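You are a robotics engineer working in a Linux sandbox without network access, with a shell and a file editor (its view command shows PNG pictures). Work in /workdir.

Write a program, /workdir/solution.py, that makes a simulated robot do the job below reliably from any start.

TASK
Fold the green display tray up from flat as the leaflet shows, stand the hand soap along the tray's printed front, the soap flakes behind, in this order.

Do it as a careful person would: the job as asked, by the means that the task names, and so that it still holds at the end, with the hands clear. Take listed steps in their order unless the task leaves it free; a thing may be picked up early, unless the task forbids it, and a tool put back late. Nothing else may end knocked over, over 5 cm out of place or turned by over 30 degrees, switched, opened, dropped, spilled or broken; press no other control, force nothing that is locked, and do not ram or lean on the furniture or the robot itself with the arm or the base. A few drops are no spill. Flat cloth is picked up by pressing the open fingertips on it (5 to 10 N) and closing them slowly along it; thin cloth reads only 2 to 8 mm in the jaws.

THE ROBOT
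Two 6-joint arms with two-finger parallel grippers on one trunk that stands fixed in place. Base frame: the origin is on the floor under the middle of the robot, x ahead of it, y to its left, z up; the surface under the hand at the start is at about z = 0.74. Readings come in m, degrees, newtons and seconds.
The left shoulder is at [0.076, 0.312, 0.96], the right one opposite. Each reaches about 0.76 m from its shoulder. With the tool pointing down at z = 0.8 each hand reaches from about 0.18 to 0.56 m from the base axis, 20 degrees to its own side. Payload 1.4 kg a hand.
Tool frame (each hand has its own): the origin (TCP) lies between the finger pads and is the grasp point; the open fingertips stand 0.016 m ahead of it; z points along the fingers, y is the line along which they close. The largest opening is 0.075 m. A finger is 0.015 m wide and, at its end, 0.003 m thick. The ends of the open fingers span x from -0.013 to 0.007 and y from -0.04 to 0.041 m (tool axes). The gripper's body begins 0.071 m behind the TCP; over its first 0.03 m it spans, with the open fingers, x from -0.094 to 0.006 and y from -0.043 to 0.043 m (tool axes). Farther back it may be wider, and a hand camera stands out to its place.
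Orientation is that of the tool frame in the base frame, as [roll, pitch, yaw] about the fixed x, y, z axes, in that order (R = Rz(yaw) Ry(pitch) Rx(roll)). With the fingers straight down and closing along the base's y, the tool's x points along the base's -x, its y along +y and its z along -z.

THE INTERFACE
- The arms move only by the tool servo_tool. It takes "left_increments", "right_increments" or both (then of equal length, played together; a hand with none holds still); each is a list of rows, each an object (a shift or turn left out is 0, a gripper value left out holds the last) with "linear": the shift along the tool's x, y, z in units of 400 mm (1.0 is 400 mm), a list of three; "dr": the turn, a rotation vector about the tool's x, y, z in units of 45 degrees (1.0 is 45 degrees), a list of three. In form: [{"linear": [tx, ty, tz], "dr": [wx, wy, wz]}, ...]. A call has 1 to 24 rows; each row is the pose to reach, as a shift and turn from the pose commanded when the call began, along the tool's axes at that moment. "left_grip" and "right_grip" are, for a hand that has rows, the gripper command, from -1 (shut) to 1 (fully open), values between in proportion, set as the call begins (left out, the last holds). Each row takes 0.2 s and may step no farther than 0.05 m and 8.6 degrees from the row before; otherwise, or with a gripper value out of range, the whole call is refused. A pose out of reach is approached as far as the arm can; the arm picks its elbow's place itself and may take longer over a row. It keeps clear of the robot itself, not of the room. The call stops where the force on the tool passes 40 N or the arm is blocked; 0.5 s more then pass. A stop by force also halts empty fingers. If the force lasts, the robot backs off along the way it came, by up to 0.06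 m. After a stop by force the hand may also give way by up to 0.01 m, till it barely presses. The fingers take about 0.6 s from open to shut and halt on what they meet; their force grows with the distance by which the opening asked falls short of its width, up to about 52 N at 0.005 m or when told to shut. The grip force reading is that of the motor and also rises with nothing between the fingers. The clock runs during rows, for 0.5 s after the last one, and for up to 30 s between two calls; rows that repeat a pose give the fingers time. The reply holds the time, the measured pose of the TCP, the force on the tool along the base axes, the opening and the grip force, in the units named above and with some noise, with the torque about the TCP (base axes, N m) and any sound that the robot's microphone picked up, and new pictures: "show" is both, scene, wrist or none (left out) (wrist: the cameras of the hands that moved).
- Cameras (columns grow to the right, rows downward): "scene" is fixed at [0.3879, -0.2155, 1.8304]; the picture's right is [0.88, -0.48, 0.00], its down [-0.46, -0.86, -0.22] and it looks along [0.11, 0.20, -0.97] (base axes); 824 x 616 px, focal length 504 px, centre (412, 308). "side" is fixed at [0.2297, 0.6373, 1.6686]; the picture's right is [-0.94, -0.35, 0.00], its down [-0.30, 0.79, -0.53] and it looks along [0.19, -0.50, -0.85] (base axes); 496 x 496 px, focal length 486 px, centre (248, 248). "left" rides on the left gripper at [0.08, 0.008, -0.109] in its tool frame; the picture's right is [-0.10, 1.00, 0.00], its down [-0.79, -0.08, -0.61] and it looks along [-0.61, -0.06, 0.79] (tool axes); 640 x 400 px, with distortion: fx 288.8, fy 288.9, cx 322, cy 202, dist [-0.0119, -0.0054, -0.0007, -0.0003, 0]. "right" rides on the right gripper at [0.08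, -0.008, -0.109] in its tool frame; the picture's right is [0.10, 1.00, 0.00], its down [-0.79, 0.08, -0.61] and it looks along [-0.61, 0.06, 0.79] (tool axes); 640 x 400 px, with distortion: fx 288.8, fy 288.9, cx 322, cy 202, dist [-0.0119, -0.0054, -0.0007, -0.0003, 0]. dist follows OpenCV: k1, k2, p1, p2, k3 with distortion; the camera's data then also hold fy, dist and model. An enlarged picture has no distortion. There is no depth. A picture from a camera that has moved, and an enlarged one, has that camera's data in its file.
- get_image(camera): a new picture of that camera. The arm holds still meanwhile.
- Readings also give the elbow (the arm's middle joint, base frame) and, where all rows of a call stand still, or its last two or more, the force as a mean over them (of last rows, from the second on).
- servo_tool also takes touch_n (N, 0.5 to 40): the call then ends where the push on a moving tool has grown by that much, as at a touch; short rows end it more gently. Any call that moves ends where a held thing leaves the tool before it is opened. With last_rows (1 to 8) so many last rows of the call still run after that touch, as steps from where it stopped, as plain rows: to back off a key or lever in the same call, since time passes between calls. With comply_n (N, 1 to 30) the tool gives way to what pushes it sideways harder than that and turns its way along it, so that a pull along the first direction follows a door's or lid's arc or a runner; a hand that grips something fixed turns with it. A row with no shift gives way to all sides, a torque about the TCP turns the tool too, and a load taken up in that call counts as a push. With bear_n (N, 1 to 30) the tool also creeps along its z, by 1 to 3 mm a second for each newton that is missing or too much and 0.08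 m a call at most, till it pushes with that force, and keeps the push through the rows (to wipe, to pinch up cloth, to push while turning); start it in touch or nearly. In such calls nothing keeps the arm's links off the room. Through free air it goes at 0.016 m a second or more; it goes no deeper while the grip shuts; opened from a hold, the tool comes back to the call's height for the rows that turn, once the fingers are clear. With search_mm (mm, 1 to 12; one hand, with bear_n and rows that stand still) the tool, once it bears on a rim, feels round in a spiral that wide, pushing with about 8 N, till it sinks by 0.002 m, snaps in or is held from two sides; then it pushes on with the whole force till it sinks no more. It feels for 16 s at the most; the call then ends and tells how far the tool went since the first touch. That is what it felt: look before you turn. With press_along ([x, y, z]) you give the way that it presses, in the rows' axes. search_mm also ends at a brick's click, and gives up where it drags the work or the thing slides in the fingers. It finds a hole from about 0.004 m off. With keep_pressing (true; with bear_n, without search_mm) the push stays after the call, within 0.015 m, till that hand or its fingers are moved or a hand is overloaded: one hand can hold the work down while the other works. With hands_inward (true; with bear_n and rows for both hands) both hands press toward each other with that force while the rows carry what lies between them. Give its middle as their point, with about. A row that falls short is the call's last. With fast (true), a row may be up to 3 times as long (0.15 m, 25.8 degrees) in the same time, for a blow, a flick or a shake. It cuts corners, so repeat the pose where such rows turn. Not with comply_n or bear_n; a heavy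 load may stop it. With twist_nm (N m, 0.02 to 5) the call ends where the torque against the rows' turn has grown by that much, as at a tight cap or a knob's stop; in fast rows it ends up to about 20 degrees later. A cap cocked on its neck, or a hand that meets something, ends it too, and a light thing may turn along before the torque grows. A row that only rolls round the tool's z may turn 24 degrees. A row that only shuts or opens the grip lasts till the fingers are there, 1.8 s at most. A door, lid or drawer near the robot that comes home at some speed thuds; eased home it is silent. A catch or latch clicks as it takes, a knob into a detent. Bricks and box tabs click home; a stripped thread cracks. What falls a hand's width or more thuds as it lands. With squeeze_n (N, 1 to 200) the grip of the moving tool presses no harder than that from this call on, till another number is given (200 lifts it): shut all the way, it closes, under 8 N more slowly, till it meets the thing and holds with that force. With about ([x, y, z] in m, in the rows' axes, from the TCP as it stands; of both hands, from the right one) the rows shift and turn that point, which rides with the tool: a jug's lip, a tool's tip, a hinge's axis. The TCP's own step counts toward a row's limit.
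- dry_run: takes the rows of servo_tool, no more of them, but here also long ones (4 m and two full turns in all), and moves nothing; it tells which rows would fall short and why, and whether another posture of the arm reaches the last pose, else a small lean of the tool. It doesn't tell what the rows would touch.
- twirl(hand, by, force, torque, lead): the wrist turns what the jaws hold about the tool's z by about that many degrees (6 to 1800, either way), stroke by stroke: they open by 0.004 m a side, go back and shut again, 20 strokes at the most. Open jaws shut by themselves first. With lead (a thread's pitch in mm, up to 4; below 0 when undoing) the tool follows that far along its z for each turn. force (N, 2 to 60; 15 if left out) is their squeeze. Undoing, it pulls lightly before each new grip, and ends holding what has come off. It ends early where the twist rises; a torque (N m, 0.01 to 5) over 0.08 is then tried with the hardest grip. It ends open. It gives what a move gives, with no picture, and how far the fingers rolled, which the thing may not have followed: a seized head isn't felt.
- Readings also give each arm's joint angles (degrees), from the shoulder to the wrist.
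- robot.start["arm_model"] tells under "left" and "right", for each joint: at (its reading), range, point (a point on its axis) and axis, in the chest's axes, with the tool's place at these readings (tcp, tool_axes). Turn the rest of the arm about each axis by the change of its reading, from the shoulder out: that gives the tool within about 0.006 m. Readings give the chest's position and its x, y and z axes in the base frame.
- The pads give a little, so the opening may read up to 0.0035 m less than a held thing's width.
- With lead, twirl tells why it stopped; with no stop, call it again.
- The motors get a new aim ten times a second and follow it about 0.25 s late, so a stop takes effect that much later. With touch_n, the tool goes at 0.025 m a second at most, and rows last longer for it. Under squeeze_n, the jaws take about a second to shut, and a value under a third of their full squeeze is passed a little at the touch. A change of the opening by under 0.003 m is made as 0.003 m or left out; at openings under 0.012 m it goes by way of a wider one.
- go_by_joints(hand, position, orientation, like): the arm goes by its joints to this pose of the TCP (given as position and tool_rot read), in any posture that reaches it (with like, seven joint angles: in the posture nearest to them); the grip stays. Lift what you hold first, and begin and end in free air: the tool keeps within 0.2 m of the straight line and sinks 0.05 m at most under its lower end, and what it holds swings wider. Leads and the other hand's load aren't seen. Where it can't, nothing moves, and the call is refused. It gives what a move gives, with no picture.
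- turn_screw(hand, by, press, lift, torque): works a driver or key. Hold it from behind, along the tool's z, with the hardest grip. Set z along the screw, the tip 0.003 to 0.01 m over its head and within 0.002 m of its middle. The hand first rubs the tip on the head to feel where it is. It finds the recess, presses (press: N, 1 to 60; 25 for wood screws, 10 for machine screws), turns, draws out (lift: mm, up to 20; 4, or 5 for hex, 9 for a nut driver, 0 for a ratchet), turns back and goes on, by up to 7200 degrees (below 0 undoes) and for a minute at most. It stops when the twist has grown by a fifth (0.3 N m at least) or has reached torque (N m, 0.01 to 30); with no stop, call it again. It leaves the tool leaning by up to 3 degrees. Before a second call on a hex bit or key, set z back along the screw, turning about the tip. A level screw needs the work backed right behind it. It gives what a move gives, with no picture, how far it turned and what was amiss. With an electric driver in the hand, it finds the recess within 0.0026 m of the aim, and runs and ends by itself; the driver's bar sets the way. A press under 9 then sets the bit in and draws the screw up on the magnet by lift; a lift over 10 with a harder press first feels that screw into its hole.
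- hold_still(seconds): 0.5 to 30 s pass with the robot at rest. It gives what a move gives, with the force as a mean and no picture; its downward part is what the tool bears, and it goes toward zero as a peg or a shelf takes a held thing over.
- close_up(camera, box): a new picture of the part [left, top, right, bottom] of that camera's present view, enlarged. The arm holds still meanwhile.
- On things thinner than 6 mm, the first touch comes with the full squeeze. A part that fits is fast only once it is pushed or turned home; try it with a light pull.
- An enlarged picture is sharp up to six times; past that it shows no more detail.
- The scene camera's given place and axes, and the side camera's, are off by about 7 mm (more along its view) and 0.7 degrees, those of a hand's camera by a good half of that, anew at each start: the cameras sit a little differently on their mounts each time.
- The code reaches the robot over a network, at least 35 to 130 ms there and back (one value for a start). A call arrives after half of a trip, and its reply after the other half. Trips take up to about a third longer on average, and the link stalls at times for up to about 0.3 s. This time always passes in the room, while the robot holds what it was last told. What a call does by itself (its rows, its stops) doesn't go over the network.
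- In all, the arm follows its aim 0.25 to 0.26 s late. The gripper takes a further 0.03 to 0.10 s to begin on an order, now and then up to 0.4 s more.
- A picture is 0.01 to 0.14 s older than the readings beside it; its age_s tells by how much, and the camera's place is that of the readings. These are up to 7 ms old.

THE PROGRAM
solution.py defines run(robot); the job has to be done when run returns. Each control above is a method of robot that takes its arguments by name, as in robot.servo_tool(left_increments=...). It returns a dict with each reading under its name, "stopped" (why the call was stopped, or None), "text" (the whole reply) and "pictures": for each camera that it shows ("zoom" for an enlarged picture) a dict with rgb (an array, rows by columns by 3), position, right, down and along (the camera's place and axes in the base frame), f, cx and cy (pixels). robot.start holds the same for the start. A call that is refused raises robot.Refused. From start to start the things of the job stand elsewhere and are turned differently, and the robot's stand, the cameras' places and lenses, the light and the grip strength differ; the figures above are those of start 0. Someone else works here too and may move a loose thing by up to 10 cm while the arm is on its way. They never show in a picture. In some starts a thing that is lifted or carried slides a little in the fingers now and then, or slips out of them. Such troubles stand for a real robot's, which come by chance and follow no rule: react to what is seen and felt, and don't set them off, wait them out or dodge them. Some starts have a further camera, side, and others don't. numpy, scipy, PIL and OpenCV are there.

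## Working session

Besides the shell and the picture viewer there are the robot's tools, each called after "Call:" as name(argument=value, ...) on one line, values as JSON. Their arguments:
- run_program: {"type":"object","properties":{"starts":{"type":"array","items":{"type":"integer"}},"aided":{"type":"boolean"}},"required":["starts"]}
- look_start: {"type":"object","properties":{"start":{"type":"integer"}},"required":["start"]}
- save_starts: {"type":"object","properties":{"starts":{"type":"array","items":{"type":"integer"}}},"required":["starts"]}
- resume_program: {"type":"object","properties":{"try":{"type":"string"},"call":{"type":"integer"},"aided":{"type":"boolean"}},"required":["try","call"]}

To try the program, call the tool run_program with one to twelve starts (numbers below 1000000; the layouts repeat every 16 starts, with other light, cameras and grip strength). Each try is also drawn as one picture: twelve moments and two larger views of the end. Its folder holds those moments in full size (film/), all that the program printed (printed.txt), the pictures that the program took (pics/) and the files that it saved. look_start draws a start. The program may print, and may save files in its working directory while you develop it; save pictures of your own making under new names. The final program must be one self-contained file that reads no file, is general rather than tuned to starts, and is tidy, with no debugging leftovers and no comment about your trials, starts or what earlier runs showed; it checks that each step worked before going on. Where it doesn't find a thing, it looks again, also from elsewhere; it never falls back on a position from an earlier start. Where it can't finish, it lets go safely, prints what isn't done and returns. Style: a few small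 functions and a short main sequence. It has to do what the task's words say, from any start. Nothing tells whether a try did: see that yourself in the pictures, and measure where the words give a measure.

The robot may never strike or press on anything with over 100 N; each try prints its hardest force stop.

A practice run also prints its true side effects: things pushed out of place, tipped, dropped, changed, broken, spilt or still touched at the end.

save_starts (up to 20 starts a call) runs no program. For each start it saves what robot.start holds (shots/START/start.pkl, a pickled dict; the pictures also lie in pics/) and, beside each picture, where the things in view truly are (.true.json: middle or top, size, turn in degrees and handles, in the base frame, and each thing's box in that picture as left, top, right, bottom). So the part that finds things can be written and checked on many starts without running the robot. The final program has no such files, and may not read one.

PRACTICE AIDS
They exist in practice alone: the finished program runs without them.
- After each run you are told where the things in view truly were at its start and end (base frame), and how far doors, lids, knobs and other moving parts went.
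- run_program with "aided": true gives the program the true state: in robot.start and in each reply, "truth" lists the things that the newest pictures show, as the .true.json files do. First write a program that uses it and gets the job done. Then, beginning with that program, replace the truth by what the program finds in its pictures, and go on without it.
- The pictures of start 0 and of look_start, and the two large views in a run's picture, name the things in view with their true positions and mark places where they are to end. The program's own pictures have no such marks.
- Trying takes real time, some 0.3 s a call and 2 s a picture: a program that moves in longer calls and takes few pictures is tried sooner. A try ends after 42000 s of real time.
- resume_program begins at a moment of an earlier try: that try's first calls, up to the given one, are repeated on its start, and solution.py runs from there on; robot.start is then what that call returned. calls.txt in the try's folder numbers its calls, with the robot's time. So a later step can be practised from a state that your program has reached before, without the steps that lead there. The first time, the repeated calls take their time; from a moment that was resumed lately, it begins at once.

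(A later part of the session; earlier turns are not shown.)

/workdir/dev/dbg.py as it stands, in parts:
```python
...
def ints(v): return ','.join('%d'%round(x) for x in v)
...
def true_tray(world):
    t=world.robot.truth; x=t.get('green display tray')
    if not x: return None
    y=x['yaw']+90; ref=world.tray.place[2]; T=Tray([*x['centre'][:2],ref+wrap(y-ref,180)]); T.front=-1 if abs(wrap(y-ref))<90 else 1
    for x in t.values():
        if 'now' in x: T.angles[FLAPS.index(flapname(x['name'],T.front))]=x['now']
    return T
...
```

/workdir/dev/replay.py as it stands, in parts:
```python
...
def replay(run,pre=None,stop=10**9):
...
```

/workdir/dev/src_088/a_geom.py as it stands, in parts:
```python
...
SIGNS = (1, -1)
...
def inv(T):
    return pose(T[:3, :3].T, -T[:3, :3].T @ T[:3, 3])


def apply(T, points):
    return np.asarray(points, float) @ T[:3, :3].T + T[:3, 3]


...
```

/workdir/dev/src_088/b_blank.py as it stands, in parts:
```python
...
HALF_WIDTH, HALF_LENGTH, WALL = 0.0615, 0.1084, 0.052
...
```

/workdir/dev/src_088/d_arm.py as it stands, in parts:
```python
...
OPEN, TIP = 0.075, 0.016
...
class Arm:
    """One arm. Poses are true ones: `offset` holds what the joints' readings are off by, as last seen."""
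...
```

```bash
cd /workdir; for r in 33 37 40 36 38 42; do echo "--- $r"; awk '/roll the left end/{p=1} /stand soap/{p=0} p' runs/093_start$r/log.txt | grep -v "^  pk" | sed -E 's/ W\+[0-9/]+ W-[0-9/]+//; s/ E[+-]+[0-9/]+//g; s/^== (roll|press) the/==/' | cut -c1-130 | paste -sd' ' | sed 's/ \[\([0-9]*\)\] [0-9]*s/\n[\1]/g' | tr -s ' '; done
```

```text
--- 33
== left end over
[398] 0.382,-0.004,-1 err 3,-2,-0.5 I+13/16 == left end over pinch [-2. -2. -5.] lock 22 5.8 0
[484] 0.317,-0.006,-28 err 3,-3,-0.3 O+7/16 T+26/1 I+8/21 == left end over
[502] 0.386,-0.005,-0 err 3,-4,-0.3 O+8/16 T+25/1 I+8/21 == left end over STOP stopped in row 9 (left hand): the force on the tool passed its limit at 40 N (the readings are from after the Trouble: stopped in row 9 (left hand): the force on the tool passed its limit at 40 N (the readings are from after the stop); the 
[527] 0.381,-0.029,-3 err 2,-3,-0.6 O+50/54 T+20/-1 I+4/17 == raise the long walls
[548] 0.376,-0.008,-29 err 2,-4,-0.6 O+50/53 T+17/-1 I+2/17 == raise the long walls
[572] 0.359,-0.001,-30 err 2,-2,0.1 O+49/52 T+17/-1 I+2/17 == left end over
[592] 0.382,-0.003,0 err 2,-4,0.2 O+50/51 T+16/-1 I+1/17 == left end over STOP stopped in row 8 (left hand): the force on the tool passed its limit at 40 N (the readings are from after the Trouble: stopped in row 8 (left hand): the force on the tool passed its limit at 40 N (the readings are from after the stop); the 
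[618] 0.377,-0.046,-5 err 1,-3,-0.3 O+51/54 T+16/1 I+7/17 == left end over
[638] 0.384,-0.009,0 err 2,-4,-0.7 O+51/52 T+15/1 I+5/17 == left end over STOP stopped in row 8 (left hand): the force on the tool passed its limit at 40 N (the readings are from after the Trouble: stopped in row 8 (left hand): the force on the tool passed its limit at 40 N (the readings are from after the stop); the 
[665] 0.372,-0.053,-7 err 1,-4,0.0 O+49/54 T+13/-0 I+18/21 == left end over
[684] 0.384,-0.006,0 err 3,-4,-0.6 O+51/52 T+12/-0 I+18/21 == left end over pinch [-1. 5. 7.] STOP stopped in row 2 (right hand): the held thing left the tool; the commanded pose is now the measured one STOP stopped in row 2 (right hand): the held thing left the tool; the commanded pose is now the measured one lock 22 5.8 0 tracked [0.88 0.72 0.6 ]
[782] 0.305,-0.016,-38 err 7,5,-0.5 O+20/13 T+226/0 I+135/12 == left end over tracked [0.9]
[802] 0.377,-0.006,-1 err 2,4,0.1 O+20/15 T+227/0 I+136/12 == left end over pinch [ 4. -1. 8.] lock 22 5.8 0 tracked [0.69 0.84 0.86]
[888] 0.354,0.001,-13 err 4,4,-0.5 O+30/25 T+222/0 I+146/14 == left end over tracked [0.87]
[905] 0.383,-0.006,-1 err 2,-1,0.1 O+28/25 T+221/0 I+145/14 == left end over pinch [ 0. -2. 1.] lock 22 5.8 0 tracked [0.62 0.76 0.87]
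[992] 0.375,-0.007,-8 err 3,-2,-0.3 O+12/13 T+191/-0 I+175/19 == left end over tracked [0.87]
[1012] 0.388,0.005,-1 err 3,5,0.1 O+16/13 T+193/-0 I+177/19 == left end over pinch [ -0. -12. -10.] STOP stopped in row 3 (right hand): the held thing left the tool; the commanded pose is now the measured one STOP stopped in row 3 (right hand): the held thing left the tool; the commanded pose is now the measured one STOP stopped in row 2 (right hand): the held thing left the tool; the commanded pose is now the measured one lock 16 10.6 2
[1059] 0.395,0.001,3 err 3,-2,-0.7 O+99/90 T+90/95 I+90/85 == left end home
[1073] 0.394,0.003,4 err 3,-0,-0.3 O+99/90 T+90/93 I+90/86 == right end over
[1102] 0.396,0.003,4 err 3,-1,-0.8 O+99/90 T+90/93 I+90/86 I-19/19 == right end over
[1122] 0.385,0.002,0 err 3,-0,0.0 O+99/90 T+90/93 I+90/86 I-20/19 == right end over pinch [7. 4. 4.] STOP stopped in row 3 (left hand): the held thing left the tool; the commanded pose is now the measured one STOP stopped in row 2 (left hand): the held thing left the tool; the commanded pose is now the measured one lock 16 12.2 2
[1162] 0.392,0.002,-13 err 2,-3,-0.1 O+98/90 T+90/93 I+90/86 O-94/90 T-89/95 I-90/85 == right end home
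[1179] 0.382,-0.001,-0 err 2,-3,-0.4 O+96/90 T+90/93 I+90/86 O-94/90 T-89/94 I-90/85 == right end home
[1191] 0.383,-0.001,-0 err 4,-3,-0.3 O+97/90 T+90/93 I+90/86 O-94/90 T-89/94 I-90/85
--- 37
== left end over
[424] 0.403,-0.003,-0 err -10,4,0.6 I+12/16 == left end over pinch [ 1. -11. -8.] lock 22 5.8 0
[513] 0.394,-0.017,-2 err -11,2,-0.5 O+52/52 T+43/12 I+45/74 == left end over pinch [ -2. -10. -10.] lock 22 5.8 0
[603] 0.388,-0.033,-2 err -11,2,-0.1 O+51/52 T+45/9 I+42/76 == left end over
[622] 0.410,-0.003,-1 err -11,2,0.3 O+51/52 T+44/9 I+41/76 == left end over pinch [-1. -4. -2.] STOP stopped in row 3 (right hand): the held thing left the tool; the commanded pose is now the measured one STOP stopped in row 1 (right hand): the held thing left the tool; the commanded pose is now the measured one STOP stopped in row 2 (right hand): the held thing left the tool; the commanded pose is now the measured one lock 16 8.2 2
[681] 0.412,0.002,2 err -11,3,-0.8 O+92/89 T+90/92 I+90/88 == left end home
[694] 0.412,0.003,2 err -11,4,-0.6 O+92/89 T+90/92 I+90/88 == right end over
[722] 0.413,0.004,3 err -10,4,-0.1 O+92/89 T+90/92 I+90/88 I-22/20 == right end over pinch [ 7. -0. 6.] STOP stopped in row 2 (left hand): the held thing left the tool; the commanded pose is now the measured one lock 16 12.2 2
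[763] 0.411,-0.002,-3 err -10,3,0.5 O+93/90 T+90/92 I+90/88 O-92/90 T-89/94 I-90/86 == right end home
[777] 0.410,-0.005,-3 err -11,0,0.2 O+94/90 T+90/92 I+90/88 O-91/90 T-89/94 I-90/86
--- 40
== left end over
[456] 0.383,-0.001,-3 err 5,13,2.7 I+11/15 == left end over pinch [ 1. 0. -1.] lock 22 5.8 0
[546] 0.387,-0.005,-3 err 5,12,2.4 I+15/16 == left end over pinch [-4. -9. -8.] STOP stopped in row 3 (right hand): the held thing left the tool; the commanded pose is now the measured one STOP stopped in row 2 (right hand): the held thing left the tool; the commanded pose is now the measured one lock 16 10.6 2
[592] 0.386,-0.002,0 err 5,15,2.2 O+98/90 T+90/84 I+90/95 == left end home
[603] 0.386,-0.001,0 err 5,16,2.3 O+96/89 T+90/87 I+90/92 == right end over
[633] 0.388,0.001,2 err 5,16,2.5 O+95/89 T+90/87 I+90/92 I-16/20 == right end over pinch [3. 2. 0.] STOP stopped in row 3 (left hand): the held thing left the tool; the commanded pose is now the measured one lock 16 12.2 2 tracked [0.89 0.88 0.87]
[670] 0.393,-0.002,-7 err 5,14,2.3 O+93/90 T+90/87 I+90/92 O-93/90 T-90/95 I-90/85 == right end home
[689] 0.378,-0.001,-1 err 4,12,2.2 O+92/90 T+90/87 I+90/92 O-93/90 T-90/94 I-90/86 == right end home
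[701] 0.378,-0.002,-1 err 4,13,2.2 O+92/90 T+90/87 I+90/92 O-93/90 T-90/94 I-90/86
--- 36
== left end over
[406] 0.383,-0.002,-1 err 1,16,1.7 I+13/15 == left end over pinch [ 9. -7. 16.] STOP stopped in row 3 (right hand): the held thing left the tool; the commanded pose is now the measured one lock 16 9.0 2
[457] 0.386,0.002,4 err 1,17,0.8 O+94/90 T+42/85 I+46/94 == left end home tracked [0.9]
[471] 0.386,0.004,4 err 1,19,1.1 O+94/89 T+43/88 I+46/91 == right end over
[491] 0.384,0.001,1 err 1,17,1.6 O+94/90 T+42/88 I+46/91 == right end over tracked [0.87 0.87 0.85]
[521] 0.386,0.003,2 err 1,17,0.6 O+92/90 T+44/88 I+48/92 I-12/11 == right end over tracked [0.82 0.9 0.79]
[547] 0.388,0.007,3 err 1,18,0.9 O+92/90 T+45/88 I+49/92 I-26/28 == right end over pinch [ 4. -7. 31.] Trouble: the fingers did not get round an end tracked [0.65 0.78 0.85]
[578] 0.396,0.026,5 err 0,17,1.2 O+92/90 T+46/88 I+49/92 O-39/41 T-14/2 I-53/64 == right end over
[598] 0.383,0.001,0 err 1,17,1.3 O+92/90 T+46/88 I+49/92 O-39/40 T-14/1 I-53/64 == right end over pinch [ 3. 4. -2.] STOP stopped in row 3 (left hand): the held thing left the tool; the commanded pose is now the measured one STOP stopped in row 3 (left hand): the held thing left the tool; the commanded pose is now the measured one STOP stopped in row 4 (left hand): the held thing left the tool; the commanded pose is now the measured one lock 16 11.4 2
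[643] 0.379,-0.002,-0 err 2,16,1.7 O+92/90 T+47/88 I+50/92 O-91/90 T-90/81 I-90/98 == right end home
[657] 0.378,-0.004,-1 err 1,15,1.4 O+93/90 T+47/88 I+50/92 O-91/90 T-90/82 I-90/98
--- 38
== left end over
[454] 0.382,0.001,1 err 3,-1,0.7 I+18/16 == left end over pinch [ 2. 6. 34.] Trouble: the fingers did not get round an end
[487] 0.389,-0.007,-2 err 3,-2,-0.0 O+53/54 T+31/26 I+35/39 == left end over pinch [ 5. -12. 1.] STOP stopped in row 5 (right hand): the held thing left the tool; the commanded pose is now the measured one STOP stopped in row 3 (right hand): the held thing left the tool; the commanded pose is now the measured one lock 16 9.0 2
[546] 0.384,-0.007,-2 err 2,-1,0.1 O+97/90 T+90/94 I+90/86 == left end home
[559] 0.384,-0.007,-2 err 3,-1,0.4 O+97/90 T+90/93 I+90/86 == right end over
[587] 0.384,-0.007,-1 err 2,-1,0.5 O+95/90 T+90/93 I+90/86 I-21/19 == right end over pinch [5. 4. 2.] STOP stopped in row 3 (left hand): the held thing left the tool; the commanded pose is now the measured one STOP stopped in row 1 (left hand): the held thing left the tool; the commanded pose is now the measured one lock 16 10.6 2
[634] 0.387,-0.011,-9 err 3,-2,0.7 O+94/90 T+90/93 I+90/86 O-94/90 T-39/94 I-48/86 == right end home
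[654] 0.380,-0.004,-1 err 3,-4,1.0 O+93/90 T+90/93 I+90/86 O-94/90 T-39/94 I-47/86 == right end home
[665] 0.380,-0.004,-1 err 3,-4,0.8 O+93/90 T+90/93 I+90/86 O-94/90 T-39/94 I-48/86
--- 42
== left end over
[387] 0.385,-0.000,0 err 4,-1,0.1 I+13/16 == left end over pinch [ 6. -9. 7.] STOP stopped in row 3 (right hand): the held thing left the tool; the commanded pose is now the measured one STOP stopped in row 4 (right hand): the held thing left the tool; the commanded pose is now the measured one lock 16 6.6 2
[448] 0.384,0.002,4 err 3,1,-0.7 O+99/89 T+89/91 I+90/88 == left end home
[468] 0.383,0.002,1 err 3,2,-0.2 O+99/90 T+89/91 I+90/88 == left end home
[482] 0.383,0.002,1 err 3,2,-0.3 O+99/90 T+89/92 I+90/87 == right end over
[513] 0.384,0.003,2 err 3,1,-0.5 O+98/90 T+89/92 I+90/87 I-22/20 == right end over pinch [6. 4. 4.] lock 16 12.2 2 tracked [0.82 0.83 0.83]
[552] 0.387,0.005,-5 err 3,-2,0.3 O+96/90 T+89/92 I+90/87 O-93/90 T-48/95 I-37/85 == right end home
[569] 0.378,-0.002,-0 err 3,-3,0.7 O+95/90 T+89/92 I+90/87 O-93/90 T-48/94 I-37/86 == right end home
[581] 0.378,-0.002,-1 err 3,-2,0.4 O+94/90 T+89/92 I+90/87 O-93/90 T-49/94 I-37/86
```

```bash
cd /workdir && cat dev/tips.py; python3 dev/tips.py 093_start33 398 405 425 | cut -c1-230; echo; python3 dev/tips.py 093_start40 456 463 482 | cut -c1-230
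```

```text
# python3 dev/tips.py run pre a b : fingertips in the tray frame at each call, with the true angles
exec(open('/workdir/dev/replay.py').read())
run_,pre,a_,b_=sys.argv[1],*map(int,sys.argv[2:5])
_read=Arm.read
def read(self,reply):
    _read(self,reply)
    n=WORLD.robot.n
    if a_<=n<=b_:
        P=inv(WORLD.tray.T)@self.T; Q=inv(WORLD.tray.T)@self.target
        f=lambda P,w:' '.join('['+ints(1000*apply(P,(0,s*w/2,TIP)))+']' for s in (SIGNS if w>0.001 else (1,)))
        T=true_tray(WORLD); s=''
        if T: s=ints((T.place-WORLD.tray.place)*(1000,1000,1))+' '+' '.join('%s%.0f'%(short(k),T[k]) for k in FLAPS if abs(T[k])>2 and k[0]!='ear')
        print('   ',n,self.name[0],f(P,self.width),'w %.1f'%(1000*self.width),'lag',ints(1000*self.lag),'F',ints(self.force),'g %.0f'%reply[self.name+'_gripper_force'],'|',s,(reply['stopped'] or '')[:50],*[l[:40] for l in reply['text'].splitlines() if 'heard' in l])
Arm.read=read
replay(run_,pre,b_)
[398] 1s 0.382,-0.004,-1 err 3,-2,-0.5 W+76/75 W-83/83 E++93/88 E-+88/83 I+13/16 E+-91/87 E--91/86
== roll the left end over
    406 l [-113,541,221] [-91,470,230] w 74.9 lag 142,-105,6 F -5,-6,-4 g 0 | -3,2,1 W+75 W-83 I+16 
    407 l [-283,617,220] [-210,598,220] w 74.9 lag -2,-2,1 F -1,-8,-3 g 0 | -3,2,1 W+75 W-83 I+16 
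    408 r [-26,-12,91] w 0.0 lag -6,-2,1 F 1,0,1 g 40 | -3,2,1 W+75 W-83 I+16 
    409 r [-23,-10,91] w 0.0 lag -3,0,1 F 1,0,2 g 39 | -3,2,1 W+75 W-83 I+16 
  pk 410 r 0.96 tip 3,0,0 T -3,5,0
    411 r [-20,-11,19] w 0.0 lag 0,-1,1 F 1,-2,3 g 40 | 0,-3,0 W+75 W-83 I+16 
    412 r [-22,-14,-1] w 0.0 lag -2,-4,-4 F -2,-2,22 g 40 | 0,-3,0 W+75 W-83 I+16 
    413 l [-5,233,27] w 0.0 lag -5,-4,-3 F 0,0,1 g 43 | 0,-3,0 W+75 W-83 I+16 
    414 l [-1,235,29] w 0.0 lag -1,-1,-1 F -4,-3,2 g 42 | 0,-3,0 W+75 W-83 I+16 
    415 l [-5,205,3] w 0.0 lag -5,-7,0 F 3,2,-2 g 43 | 0,-3,0 W+75 W-83 I+16 
    416 l [37,112,81] w 0.0 lag -1,1,5 F -7,-1,2 g 43 | 0,-3,0 W+75 W-82 O+71 T+7 I+30 
    417 l [36,92,58] w 0.0 lag -2,-3,4 F -7,0,21 g 43 | 0,-3,0 W+74 W-79 O+96 T+7 I+23 
    418 r [-20,-11,72] w 0.0 lag -1,-1,-1 F 1,-1,-3 g 40 | 0,-3,-1 W+72 W-76 O+98 T+5 I+23 
    419 r [-21,128,85] [-21,75,74] w 54.3 lag -1,0,0 F -3,-7,2 g 0 | -6,-26,-5 W+71 W-73 O+54 I+16 
    420 l [30,102,3] w 0.0 lag -8,6,-51 F 6,4,-1 g 42 | -6,-26,-5 W+71 W-73 O+54 I+16 
    421 r [-16,135,28] [-16,81,26] w 54.3 lag 4,8,9 F -3,-7,3 g 0 | -12,-35,-8 W+71 W-73 O+19 I+24 
    422 r [-22,125,12] [-22,70,13] w 54.3 lag -2,-2,-5 F -1,-2,2 g 0 | -41,-49,-15 W+71 W-73 T+6 I+34 
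  pinch [-2. -2. -5.]
    423 r [-21,118,12] [-21,80,12] w 38.0 lag -1,0,-2 F 1,1,2 g 0 | -43,-52,-17 W+71 W-73 O+2 T+5 I+30 
    424 r [-21,113,13] [-21,89,13] w 23.9 lag -1,0,1 F -1,-6,2 g 0 | -46,-54,-18 W+71 W-73 O+4 T+4 I+26 
    425 r [-20,110,14] [-20,92,14] w 18.2 lag 0,0,2 F 1,0,1 g 0 | -47,-54,-19 W+71 W-73 O+5 T+3 I+25 
stop 426

[456] 1s 0.383,-0.001,-3 err 5,13,2.7 W+75/74 W-81/82 E++91/87 E-+85/87 I+11/15 E+-88/86 E--89/88
== roll the left end over
    464 l [-232,585,219] [-173,539,223] w 74.7 lag 71,-36,2 F -4,-5,-4 g 0 | -5,-13,-3 W+74 W-82 I+15 
    465 l [-311,603,220] [-238,588,220] w 74.7 lag 1,2,0 F -1,-5,-1 g 0 | -5,-13,-3 W+74 W-82 I+15 
    466 r [-22,-14,90] w 0.0 lag -2,-4,0 F 1,0,4 g 32 | -5,-13,-3 W+74 W-82 I+15 
    467 r [-18,-11,90] w 0.0 lag 2,-1,0 F 1,0,3 g 32 | -5,-13,-3 W+74 W-82 I+15 
  pk 468 r 0.95 tip 0,-1,-1 T 2,1,0
    469 r [-20,-11,18] w 0.0 lag 0,-1,0 F 0,0,2 g 32 | -7,-14,-3 W+74 W-82 I+15 
    470 r [-21,-13,0] w 0.0 lag -1,-3,-3 F -1,-2,21 g 32 | -7,-14,-3 W+74 W-82 I+15 
    471 l [-3,234,28] w 0.0 lag -3,-2,-2 F 0,1,2 g 38 | -7,-14,-3 W+74 W-82 I+15 
    472 l [0,235,28] w 0.0 lag 0,-2,-2 F 7,0,-3 g 38 | -7,-14,-3 W+74 W-82 I+15 
    473 l [-3,235,28] w 0.0 lag -3,-1,-2 F 2,0,-3 g 38 | -7,-14,-3 W+74 W-82 I+15 
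    474 l [4,238,32] w 0.0 lag 4,1,2 F 0,-2,-2 g 39 | -7,-14,-3 W+74 W-82 I+15 
    475 l [3,217,6] w 0.0 lag 4,6,3 F 6,8,-2 g 38 | -7,-14,-3 W+74 W-82 I+14 
    476 l [41,108,80] w 0.0 lag 3,-3,4 F -9,-1,2 g 38 | -7,-14,-3 W+74 W-82 I+16 
    477 l [25,91,39] w 0.0 lag -13,-3,-15 F -5,3,16 g 39 | -7,-14,-3 W+82 W-82 I+16 
    478 r [-20,-11,76] w 0.0 lag 0,-1,3 F 0,-1,-4 g 33 | -7,-14,-3 W+82 W-82 I+16 
    479 r [-20,126,84] [-21,73,73] w 54.0 lag -1,-2,-1 F -4,-8,1 g 0 | -7,-14,-3 W+82 W-82 I+16 
    480 r [-19,128,87] [-19,75,75] w 54.0 lag 1,0,2 F -4,-7,0 g 0 | -7,-14,-3 W+82 W-82 I+16 
    481 r [-19,127,83] [-20,74,72] w 54.0 lag 0,-1,-2 F -2,-3,1 g 0 | -7,-14,-3 W+82 W-82 I+16 
    482 r [-19,128,83] [-19,75,72] w 54.0 lag 1,-1,-2 F 4,6,-1 g 0 | -7,-14,-3 W+82 W-82 I+16 
stop 483
```

```bash
cd /workdir && cat > dev/rolls.py <<'EOF'
# python3 dev/rolls.py RUN pre... : compact trace of an end's closing
exec(open('/workdir/dev/replay.py').read())
run_=sys.argv[1]
print_=builtins.print
def print(*a,**k): pass
_read=Arm.read; ON=[0,0]
def read(self,reply):
    _read(self,reply)
    if ON[0]:
        e=ON[0]; n=WORLD.robot.n; ON[1]+=1
        P=inv(WORLD.tray.T)@self.T
        f=lambda P,w:' '.join('['+ints(1000*(apply(P,(0,s*w/2,TIP))*(1,e,1)-(0,HALF_LENGTH,0)))+']' for s in (SIGNS if w>0.001 else (1,)))
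        T=true_tray(WORLD)
        print_('   ',n,self.name[0],f(P,self.width),'lag',ints(1000*self.lag*(1,e,1)),'|',ints((T.place-WORLD.tray.place)*(1000,1000*e,1)),'W',ints([T['wall',1],T['wall',-1]]),'E',ints([T['ear',1,e],T['ear',-1,e]]),'OTI',ints([T[k,e] for k in('outer','top','inner')]),'click'*str(reply.get('heard')).count('click'))
        if ON[1]>=NN: raise Stop
Arm.read=read
def wrapf(f):
    def g(arm,tray,end): ON[:]=end,0; return f(arm,tray,end)
    return g
roll_end,shove_end=wrapf(roll_end),wrapf(shove_end)
NN=int(os.environ.get('NN',12))
for pre in sys.argv[2:]:
    ON[0]=0; print_(run_,pre); replay(run_,int(pre))
EOF
(NN=11 python3 dev/rolls.py 093_start37 424 722; NN=11 python3 dev/rolls.py 093_start38 454 587) > v/r1.txt & (NN=11 python3 dev/rolls.py 093_start42 387 513;  NN=11 python3 dev/rolls.py 093_start36 406; NN=11 python3 dev/rolls.py 093_start40 546) > v/r2.txt; wait; cat v/r1.txt v/r2.txt
```

```text
093_start37 424
    440 l [-1,126,25] lag -1,-2,-5 | 12,-6,0 W 72,82 E 87,86 OTI 0,-1,16 
    441 l [-2,127,27] lag -2,-1,-3 | 12,-6,0 W 72,82 E 87,86 OTI 0,-1,16 
    442 l [0,128,29] lag 0,0,-1 | 12,-6,0 W 72,82 E 87,86 OTI 0,-1,16 
    443 l [-4,99,3] lag -4,-4,0 | 12,-6,0 W 72,82 E 87,86 OTI 0,0,19 
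    444 l [38,1,81] lag 0,-2,5 | 12,-6,0 W 72,82 E 87,87 OTI 76,7,30 
    445 l [36,-22,52] lag -2,-9,-2 | 12,-6,0 W 72,82 E 96,90 OTI 90,43,52 
    446 r [-17,-117,79] lag 3,1,6 | 12,-6,0 W 72,82 E 97,91 OTI 91,44,50 
    447 r [-20,22,86] [-20,-31,74] lag 0,2,1 | 12,-6,0 W 73,82 E 97,92 OTI 91,45,50 
    448 r [-20,20,85] [-20,-33,74] lag 0,0,0 | 12,-6,0 W 73,82 E 97,92 OTI 91,45,50 
    449 l [37,-22,54] lag -1,-9,0 | 12,-6,0 W 73,82 E 97,93 OTI 91,45,49 
    450 r [-20,24,51] [-18,-31,52] lag 1,6,33 | 12,-6,0 W 73,82 E 95,101 OTI 92,31,84 
093_start37 722
    738 r [-2,125,27] lag -3,-3,-3 | 11,3,0 W 87,88 E 87,86 OTI 0,0,20 
    739 r [-2,129,30] lag -2,1,0 | 11,3,0 W 87,88 E 87,86 OTI 0,0,20 
    740 r [-1,128,32] lag -1,0,2 | 11,3,0 W 87,88 E 87,86 OTI 0,0,20 
    741 r [1,128,32] lag 1,0,2 | 11,3,0 W 87,88 E 87,86 OTI 0,0,20 
    742 r [-4,97,2] lag -4,-6,-1 | 11,3,0 W 87,88 E 87,86 OTI 0,1,20 
    743 r [39,1,81] lag 1,-2,5 | 12,2,0 W 87,88 E 88,86 OTI 76,7,30 
    744 r [36,-24,51] lag -2,-11,-3 | 12,2,0 W 87,88 E 90,90 OTI 90,25,70 
    745 l [-20,-119,71] lag 0,-1,-2 | 12,2,0 W 87,88 E 90,90 OTI 90,29,67 
    746 l [-20,-35,71] [-20,19,82] lag 0,-2,-3 | 12,2,0 W 88,88 E 90,90 OTI 90,33,62 
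    747 l [-19,-33,72] [-19,20,83] lag 1,-1,-2 | 12,3,0 W 88,88 E 90,90 OTI 90,34,61 
    748 l [-20,-31,72] [-20,22,84] lag 0,2,-1 | 12,3,0 W 88,88 E 90,90 OTI 90,36,60 
093_start38 454
    469 l [-3,127,24] lag -3,-1,-6 | -2,0,-1 W 72,82 E 88,86 OTI 0,-1,16 
    470 l [-1,129,25] lag -1,1,-5 | -2,0,-1 W 72,82 E 88,86 OTI 0,-1,16 
    471 l [-3,127,26] lag -3,-1,-4 | -2,0,-1 W 72,82 E 88,86 OTI 0,-1,16 
    472 l [-3,127,27] lag -3,-1,-3 | -2,0,-1 W 72,82 E 88,86 OTI 0,-1,16 
    473 l [-10,98,1] lag -10,-5,-2 | -2,0,-1 W 72,82 E 88,86 OTI 0,0,19 
    474 l [37,1,78] lag -1,-2,2 | -2,0,-1 W 72,82 E 88,87 OTI 78,6,29 
    475 l [35,-22,54] lag -3,-9,0 | -2,0,-1 W 73,82 E 101,107 OTI 93,45,47 
    476 r [-18,-117,74] lag 2,2,1 | -2,0,-1 W 73,81 E 102,118 OTI 94,46,44 
    477 r [-21,22,88] [-20,-31,76] lag -1,2,3 | -2,0,-1 W 74,81 E 103,121 OTI 94,47,42 
    478 r [-20,20,88] [-20,-32,76] lag 0,0,2 | -2,0,-1 W 74,81 E 103,121 OTI 94,48,42 
    479 r [-22,19,84] [-22,-33,73] lag -2,0,-1 | -2,0,-1 W 74,81 E 104,121 OTI 94,48,41 
093_start38 587
    603 r [-2,125,27] lag -2,-3,-3 | -2,-2,0 W 87,88 E 87,84 OTI 0,0,19 
    604 r [-1,128,27] lag -1,0,-3 | -2,-2,0 W 87,88 E 87,84 OTI 0,0,19 
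    605 r [2,128,30] lag 2,0,0 | -2,-2,0 W 87,88 E 87,84 OTI 0,0,19 
    606 r [-5,99,4] lag -5,-5,1 | -2,-2,0 W 87,88 E 87,84 OTI 0,1,20 
    607 r [40,1,82] lag 2,-2,6 | -2,-3,0 W 87,88 E 88,84 OTI 78,6,29 
    608 r [39,-23,49] lag 1,-10,-5 | -2,-3,0 W 87,88 E 89,89 OTI 88,89,23 
    609 l [-20,-119,74] lag 0,0,1 | -2,-3,0 W 87,88 E 89,89 OTI 88,98,23 
    610 l [-19,-34,72] [-19,18,83] lag 1,-2,-2 | -2,-3,0 W 87,88 E 89,89 OTI 88,98,23 
    611 l [-20,-33,72] [-20,20,83] lag 0,0,-2 | -2,-3,0 W 87,88 E 89,89 OTI 88,98,23 
    612 r [39,-22,50] lag 1,-9,-4 | -2,-3,0 W 87,88 E 89,89 OTI 88,98,23 
    613 l [-16,-40,20] [-15,14,20] lag 5,-4,2 | -2,-3,0 W 87,88 E 89,89 OTI 88,98,38 
093_start42 387
    403 l [-4,125,28] lag -4,-3,-2 | -3,-2,0 W 73,82 E 88,83 OTI 0,-1,16 
    404 l [-2,127,28] lag -2,-1,-2 | -3,-2,0 W 73,82 E 88,83 OTI 0,-1,16 
    405 l [1,128,29] lag 1,0,-1 | -3,-2,0 W 73,82 E 88,83 OTI 0,-1,16 
    406 l [-2,98,4] lag -2,-5,1 | -3,-2,0 W 73,82 E 88,83 OTI 0,-1,17 
    407 l [39,2,82] lag 1,-1,6 | -3,-2,0 W 73,81 E 88,86 OTI 73,7,30 
    408 l [38,-21,56] lag 0,-8,2 | -3,-2,0 W 73,81 E 94,89 OTI 89,48,48 
    409 r [-21,-119,67] lag -1,-1,-6 | -3,-2,0 W 74,81 E 95,90 OTI 89,49,46 
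    410 r [-22,19,85] [-21,-33,73] lag -2,-1,0 | -3,-2,0 W 74,81 E 96,90 OTI 89,51,44 
    411 l [39,-21,57] lag 1,-8,3 | -3,-2,0 W 74,81 E 96,90 OTI 89,51,44 
    412 r [-14,9,24] [-14,-45,27] lag 6,-9,7 | -7,1,-3 W 75,81 E 93,90 OTI 90,36,83 
    413 r [-14,7,21] [-14,-37,22] lag 6,-6,8 | -9,-3,-4 W 75,81 E 89,90 OTI 90,17,114 
093_start42 513
    530 r [-2,126,27] lag -2,-2,-3 | -3,1,0 W 87,90 E 85,84 OTI 0,0,20 
    531 r [0,128,27] lag 0,0,-3 | -3,1,0 W 87,90 E 85,84 OTI 0,0,20 
    532 r [1,128,28] lag 1,0,-2 | -3,1,0 W 87,90 E 85,84 OTI 0,0,20 
    533 r [0,127,30] lag 0,-1,0 | -3,1,0 W 87,90 E 85,84 OTI 0,0,20 
    534 r [-4,99,3] lag -4,-4,0 | -3,1,0 W 87,90 E 85,84 OTI 0,1,23 
    535 r [39,1,78] lag 1,-2,2 | -3,1,0 W 87,90 E 88,84 OTI 79,6,29 
    536 r [38,-23,52] lag 0,-10,-2 | -3,1,0 W 87,90 E 90,90 OTI 90,23,73 
    537 l [-19,-117,72] lag 1,1,-1 | -3,1,0 W 87,90 E 90,90 OTI 90,24,71 
    538 l [-18,-35,72] [-18,18,82] lag 2,-2,-2 | -3,1,0 W 88,90 E 90,90 OTI 90,27,69 
    539 l [-19,-33,72] [-19,20,84] lag 1,0,-1 | -3,1,0 W 88,90 E 90,90 OTI 90,27,68 
    540 r [39,-23,53] lag 0,-10,-1 | -3,1,0 W 88,90 E 90,90 OTI 90,28,68 
093_start36 406
    422 l [-2,126,28] lag -2,-2,-2 | -1,-20,-2 W 72,82 E 89,87 OTI 0,-2,15 
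    423 l [-1,127,27] lag -1,-1,-3 | -1,-20,-2 W 72,82 E 89,87 OTI 0,-2,15 
    424 l [1,128,29] lag 1,0,-1 | -1,-20,-2 W 72,82 E 89,87 OTI 0,-2,15 
    425 l [-1,100,3] lag -1,-3,0 | -1,-20,-2 W 72,82 E 89,87 OTI 0,0,18 
    426 l [39,2,82] lag 1,-1,6 | -1,-20,-2 W 72,82 E 89,87 OTI 77,7,30 
    427 l [38,-22,52] lag 0,-9,-2 | -1,-20,-2 W 72,82 E 97,92 OTI 91,42,54 
    428 r [-19,-117,78] lag 1,1,5 | -1,-20,-2 W 72,82 E 97,92 OTI 91,42,53 
    429 r [-21,21,85] [-21,-33,74] lag -1,0,0 | -1,-20,-2 W 73,82 E 97,93 OTI 91,44,52 
    430 l [39,-21,54] lag 1,-8,0 | -1,-20,-2 W 73,82 E 97,93 OTI 91,44,51 
    431 r [-20,24,49] [-19,-31,49] lag 1,5,31 | -1,-20,-2 W 73,82 E 95,102 OTI 92,29,87 
    432 r [-11,11,33] [-11,-44,36] lag 9,-7,16 | -1,-20,-2 W 74,82 E 94,100 OTI 92,28,94 
093_start40 546
    562 l [0,129,30] lag 0,1,0 | -7,-14,-3 W 84,78 E 87,87 OTI 0,-1,16 
    563 l [1,106,3] lag 1,3,0 | -7,-14,-3 W 84,78 E 87,87 OTI 0,0,17 
    564 l [43,1,84] lag 5,-2,8 | -7,-14,-3 W 84,78 E 87,87 OTI 74,8,30 
    565 l [37,-21,44] lag -1,-8,-10 | -7,-14,-3 W 84,79 E 89,93 OTI 89,60,38 
    566 r [-17,-120,75] lag 3,-2,2 | -7,-14,-3 W 84,79 E 89,94 OTI 89,65,34 
    567 r [-18,19,86] [-18,-34,75] lag 2,-1,1 | -7,-14,-3 W 84,79 E 89,94 OTI 89,68,32 
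    568 r [-19,19,86] [-19,-34,75] lag 1,-1,1 | -7,-14,-3 W 84,79 E 89,95 OTI 89,68,31 
    569 l [37,-20,46] lag -1,-7,-8 | -7,-14,-3 W 84,79 E 89,95 OTI 89,68,31 
    570 r [-18,16,27] [-17,-39,29] lag 2,-3,10 | -7,-14,-3 W 84,80 E 89,91 OTI 89,59,78 
    571 r [-23,9,8] [-23,-45,11] lag -4,-9,-8 | -7,-14,-3 W 84,80 E 89,91 OTI 88,64,65 
    572 r [-23,4,9] [-23,-34,11] lag -3,-6,-4 | -6,-15,-3 W 84,81 E 89,89 OTI 88,60,86 
```

```bash
cd /workdir && (NN=34 python3 dev/rolls.py 093_start37 424 | tail -24;  NN=30 python3 dev/rolls.py 093_start37 513 ) > v/r1.txt & (NN=40 python3 dev/rolls.py 093_start42 387 | tail -32) > v/r2.txt; wait; cat v/r1.txt v/r2.txt | cut -c3-
```

```text
  450 r [-20,24,51] [-18,-31,52] lag 1,6,33 | 12,-6,0 W 73,82 E 95,101 OTI 92,31,84 
  451 r [-19,6,9] [-19,-46,11] lag 1,-11,-8 | 8,-5,-2 W 74,82 E 89,89 OTI 88,36,84 
  452 r [-19,5,8] [-19,-43,11] lag 1,-10,-5 | 8,-6,-2 W 74,82 E 89,89 OTI 88,15,106 
  453 r [-19,5,8] [-19,-42,10] lag 1,-12,-3 | 7,-5,-3 W 75,82 E 89,89 OTI 88,13,109 
  454 r [-18,5,9] [-19,-42,10] lag 1,-11,-2 | 7,-5,-3 W 75,82 E 89,89 OTI 88,12,109 
  455 l [37,-19,56] lag -1,-6,2 | 7,-5,-3 W 75,82 E 89,89 OTI 88,12,110 
  456 r [-19,7,9] [-20,-40,10] lag 1,-13,-2 | 5,-4,-4 W 76,82 E 89,89 OTI 88,11,111 
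  457 l [37,-18,53] lag -1,-5,-1 | 5,-4,-4 W 76,82 E 89,89 OTI 88,10,112 
  458 r [-19,7,9] [-20,-40,10] lag 1,-13,-3 | 5,-4,-4 W 76,82 E 89,89 OTI 88,10,112 
  459 r [-18,7,9] [-20,-40,10] lag 1,-13,-3 | 5,-4,-4 W 77,82 E 89,89 OTI 87,9,114 
  460 l [37,-18,53] lag -1,-5,-1 | 5,-4,-4 W 77,82 E 89,89 OTI 87,8,115 
  461 r [-18,7,8] [-20,-39,10] lag 1,-13,-3 | 5,-4,-4 W 77,82 E 89,89 OTI 87,7,116 
  462 r [-18,7,8] [-20,-39,10] lag 1,-13,-3 | 5,-5,-4 W 78,82 E 89,89 OTI 87,6,117 
  463 l [37,-18,53] lag -1,-5,-1 | 5,-5,-4 W 78,82 E 89,89 OTI 87,5,118 
  464 r [-18,7,9] [-19,-39,10] lag 1,-13,-3 | 5,-5,-4 W 78,82 E 89,89 OTI 87,4,119 
  465 r [-18,6,9] [-19,-39,10] lag 1,-13,-3 | 5,-5,-4 W 78,82 E 89,89 OTI 87,3,120 
  466 l [38,-18,53] lag 0,-5,-1 | 6,-5,-4 W 79,82 E 89,89 OTI 87,2,121 
  467 r [-18,6,9] [-19,-39,10] lag 1,-13,-3 | 6,-5,-4 W 79,82 E 89,89 OTI 87,2,121 
  468 r [-18,6,9] [-19,-39,10] lag 1,-13,-3 | 6,-5,-4 W 79,82 E 89,89 OTI 87,2,121 
  469 l [38,-18,53] lag 0,-5,-1 | 6,-5,-4 W 79,82 E 89,89 OTI 87,2,121 
  470 r [-18,6,9] [-19,-39,10] lag 1,-13,-3 | 6,-5,-4 W 79,82 E 89,89 OTI 87,2,121 
  471 r [-18,6,9] [-19,-39,10] lag 1,-13,-3 | 6,-5,-4 W 80,82 E 89,89 OTI 86,2,121 
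  472 l [38,-17,53] lag 0,-4,-1 | 6,-5,-4 W 80,82 E 89,89 OTI 86,2,122 
  473 r [-18,6,9] [-19,-39,10] lag 1,-13,-3 | 6,-5,-4 W 80,82 E 89,89 OTI 86,2,122 
3_start37 513
  529 l [36,195,170] [41,170,196] lag 3,98,134 | 12,-5,0 W 82,82 E 87,86 OTI 52,12,74 
  530 l [36,95,34] [35,75,64] lag -2,0,-1 | 12,-5,0 W 82,82 E 87,86 OTI 52,12,74 
  531 l [41,95,36] [40,74,66] lag 2,0,1 | 12,-5,0 W 82,82 E 87,86 OTI 52,12,74 
  532 l [38,97,34] [38,76,64] lag 0,2,-1 | 12,-5,0 W 82,82 E 87,86 OTI 52,12,74 
  533 l [38,0,37] [38,-14,71] lag 0,-2,1 | 12,-5,0 W 82,82 E 89,89 OTI 87,12,74 
  534 l [37,0,14] [36,-14,48] lag -1,-1,-7 | 12,-5,0 W 82,82 E 88,88 OTI 85,25,96 
  535 r [-19,-116,78] lag 1,2,5 | 12,-5,-1 W 82,82 E 88,88 OTI 85,25,96 
  536 r [-20,21,86] [-19,-32,75] lag 1,1,1 | 12,-5,-1 W 82,82 E 88,88 OTI 84,25,96 
  537 l [37,1,15] [36,-14,49] lag -1,-1,-7 | 12,-5,-1 W 82,82 E 88,88 OTI 84,25,96 
  538 r [-12,15,27] [-12,-40,27] lag 8,-3,9 | 12,-6,-1 W 82,82 E 89,89 OTI 85,23,108 
  539 r [-22,9,6] [-22,-46,9] lag -2,-10,-10 | 11,-6,-1 W 82,82 E 88,88 OTI 85,23,98 
  540 r [-23,4,6] [-22,-41,8] lag -3,-10,-7 | 9,-6,-2 W 82,82 E 88,88 OTI 84,-1,124 
  541 r [-23,5,6] [-22,-41,8] lag -3,-11,-5 | 9,-6,-2 W 83,82 E 88,88 OTI 84,-1,125 
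  542 r [-23,4,6] [-23,-40,8] lag -3,-10,-5 | 8,-6,-2 W 83,83 E 88,88 OTI 84,-1,125 
  543 l [36,29,49] [36,17,84] lag -2,3,-4 | 8,-1,-2 W 83,83 E 88,88 OTI 84,-1,125 
  544 l [37,-14,69] lag -1,-1,1 | 8,-1,-2 W 83,83 E 88,88 OTI 84,-1,125 
  545 l [36,-16,55] lag -2,-3,1 | 7,-1,-2 W 83,83 E 88,88 OTI 84,-2,125 
  546 r [-25,9,7] [-25,-36,8] lag -6,-10,-4 | 6,-1,-2 W 83,83 E 88,88 OTI 84,-2,125 
  547 l [36,-16,51] lag -2,-3,-3 | 6,-1,-2 W 83,83 E 88,88 OTI 84,-2,125 
  548 r [-25,9,7] [-25,-36,8] lag -5,-10,-5 | 6,-1,-2 W 83,83 E 88,88 OTI 84,-2,125 
  549 r [-25,9,7] [-25,-36,8] lag -5,-10,-5 | 6,-1,-2 W 83,83 E 88,88 OTI 84,-2,125 
  550 l [36,-16,51] lag -2,-3,-3 | 6,-1,-2 W 83,83 E 88,88 OTI 84,-2,125 
  551 r [-25,9,6] [-25,-36,8] lag -5,-10,-5 | 6,-1,-2 W 83,83 E 88,88 OTI 84,-2,125 
  552 r [-25,9,6] [-25,-36,8] lag -5,-10,-5 | 6,-1,-2 W 83,83 E 88,88 OTI 84,-2,125 
  553 l [37,-16,51] lag -2,-3,-3 | 6,-1,-2 W 83,83 E 88,88 OTI 84,-2,125 
  554 r [-25,9,6] [-25,-36,8] lag -5,-10,-5 | 6,-1,-2 W 83,83 E 88,88 OTI 84,-2,125 
  555 r [-25,9,6] [-25,-36,8] lag -5,-10,-5 | 6,-1,-2 W 83,83 E 88,88 OTI 84,-2,125 
  556 l [37,-16,51] lag -1,-3,-3 | 6,-1,-2 W 83,83 E 88,88 OTI 84,-2,126 
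  557 r [-25,9,6] [-25,-36,8] lag -5,-10,-5 | 6,-1,-2 W 83,83 E 88,88 OTI 84,-2,126 
  558 r [-25,9,6] [-25,-36,8] lag -5,-10,-5 | 6,-1,-2 W 83,83 E 88,88 OTI 84,-2,126 
  411 l [39,-21,57] lag 1,-8,3 | -3,-2,0 W 74,81 E 96,90 OTI 89,51,44 
  412 r [-14,9,24] [-14,-45,27] lag 6,-9,7 | -7,1,-3 W 75,81 E 93,90 OTI 90,36,83 
  413 r [-14,7,21] [-14,-37,22] lag 6,-6,8 | -9,-3,-4 W 75,81 E 89,90 OTI 90,17,114 
  414 r [-14,8,21] [-14,-36,22] lag 6,-7,9 | -9,-2,-4 W 76,81 E 90,90 OTI 90,14,117 
  415 r [-13,8,21] [-14,-36,22] lag 6,-6,10 | -9,-2,-4 W 76,81 E 90,90 OTI 90,13,119 
  416 l [39,-20,59] lag 1,-7,5 | -9,-2,-4 W 77,81 E 90,90 OTI 90,12,120 
  417 r [-13,9,19] [-14,-33,20] lag 6,-9,7 | -9,-2,-4 W 77,81 E 90,90 OTI 90,14,122 
  418 l [39,-19,57] lag 1,-6,3 | -9,-2,-4 W 78,81 E 90,90 OTI 90,17,122 
  419 r [-13,8,12] [-14,-27,12] lag 7,-6,0 | -9,-2,-4 W 79,81 E 90,90 OTI 90,24,122 
  420 r [-13,7,10] [-14,-25,11] lag 7,-6,-2 | -9,-2,-4 W 79,81 E 90,90 OTI 90,29,121 
  421 l [40,-23,56] lag 2,-10,2 | -9,-2,-4 W 81,81 E 90,90 OTI 90,38,125 
  422 r [-13,6,10] [-13,-12,10] lag 7,0,-2 | -8,-3,-4 W 82,82 E 90,90 OTI 90,46,123 
  423 r [-13,4,11] [-13,-8,10] lag 7,2,-1 | -5,-3,-1 W 82,82 E 90,90 OTI 90,54,122 
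  423 l [38,-27,59] lag 0,-14,5 | -5,-3,-1 W 82,82 E 90,90 OTI 90,54,122 
  424 l [38,-24,54] lag 0,-11,0 | -5,-3,-1 W 82,82 E 90,90 OTI 90,58,120 
  425 r [-13,5,10] [-13,-6,10] lag 7,3,-2 | -3,-2,-1 W 83,83 E 90,90 OTI 90,59,119 
  425 l [38,-25,59] lag 0,-12,5 | -3,-2,-1 W 83,83 E 90,90 OTI 90,59,119 
  426 l [38,-22,54] lag 0,-9,0 | -4,-2,-1 W 83,83 E 90,90 OTI 90,60,119 
  427 r [-16,7,10] [-16,-4,10] lag 4,5,-2 | -4,-1,0 W 83,83 E 90,90 OTI 90,63,116 
  428 l [38,-21,53] lag 0,-8,-1 | -4,-1,0 W 83,83 E 90,90 OTI 90,65,114 
  429 r [-18,7,10] [-18,-11,10] lag 2,1,-2 | -4,-1,0 W 83,83 E 90,90 OTI 90,66,106 
  430 r [-20,6,10] [-20,-3,10] lag 0,5,-2 | -1,0,1 W 83,83 E 90,90 OTI 90,68,112 
  431 l [37,-20,53] lag -1,-7,-1 | -1,0,1 W 83,83 E 90,90 OTI 90,68,112 
  432 r [-20,10,9] [-20,-8,9] lag 0,5,-3 | -1,0,1 W 83,83 E 90,90 OTI 90,70,106 
  433 r [-20,7,9] [-20,-3,9] lag 0,5,-3 | -2,0,1 W 83,83 E 90,90 OTI 90,70,110 
  434 l [36,-20,53] lag -2,-7,-1 | -2,0,1 W 83,83 E 90,90 OTI 90,71,109 
  435 r [-20,10,9] [-20,-7,9] lag 0,5,-3 | -2,0,1 W 83,83 E 90,90 OTI 90,70,109 
  436 r [-20,7,9] [-20,-2,9] lag 0,6,-3 | -2,1,1 W 83,83 E 90,90 OTI 90,71,109 
  437 l [36,-20,52] lag -2,-7,-2 | -2,1,1 W 83,83 E 90,90 OTI 90,71,109 
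  438 r [-20,10,9] [-20,-6,9] lag 0,6,-3 | -2,1,1 W 84,84 E 90,90 OTI 90,73,106 
  439 r [-20,6,9] [-20,-2,9] lag 0,6,-3 | -2,1,1 W 84,84 E 90,90 OTI 90,74,107 
  440 l [37,-20,52] lag -1,-7,-2 | -2,1,1 W 84,84 E 90,90 OTI 90,73,107 
```

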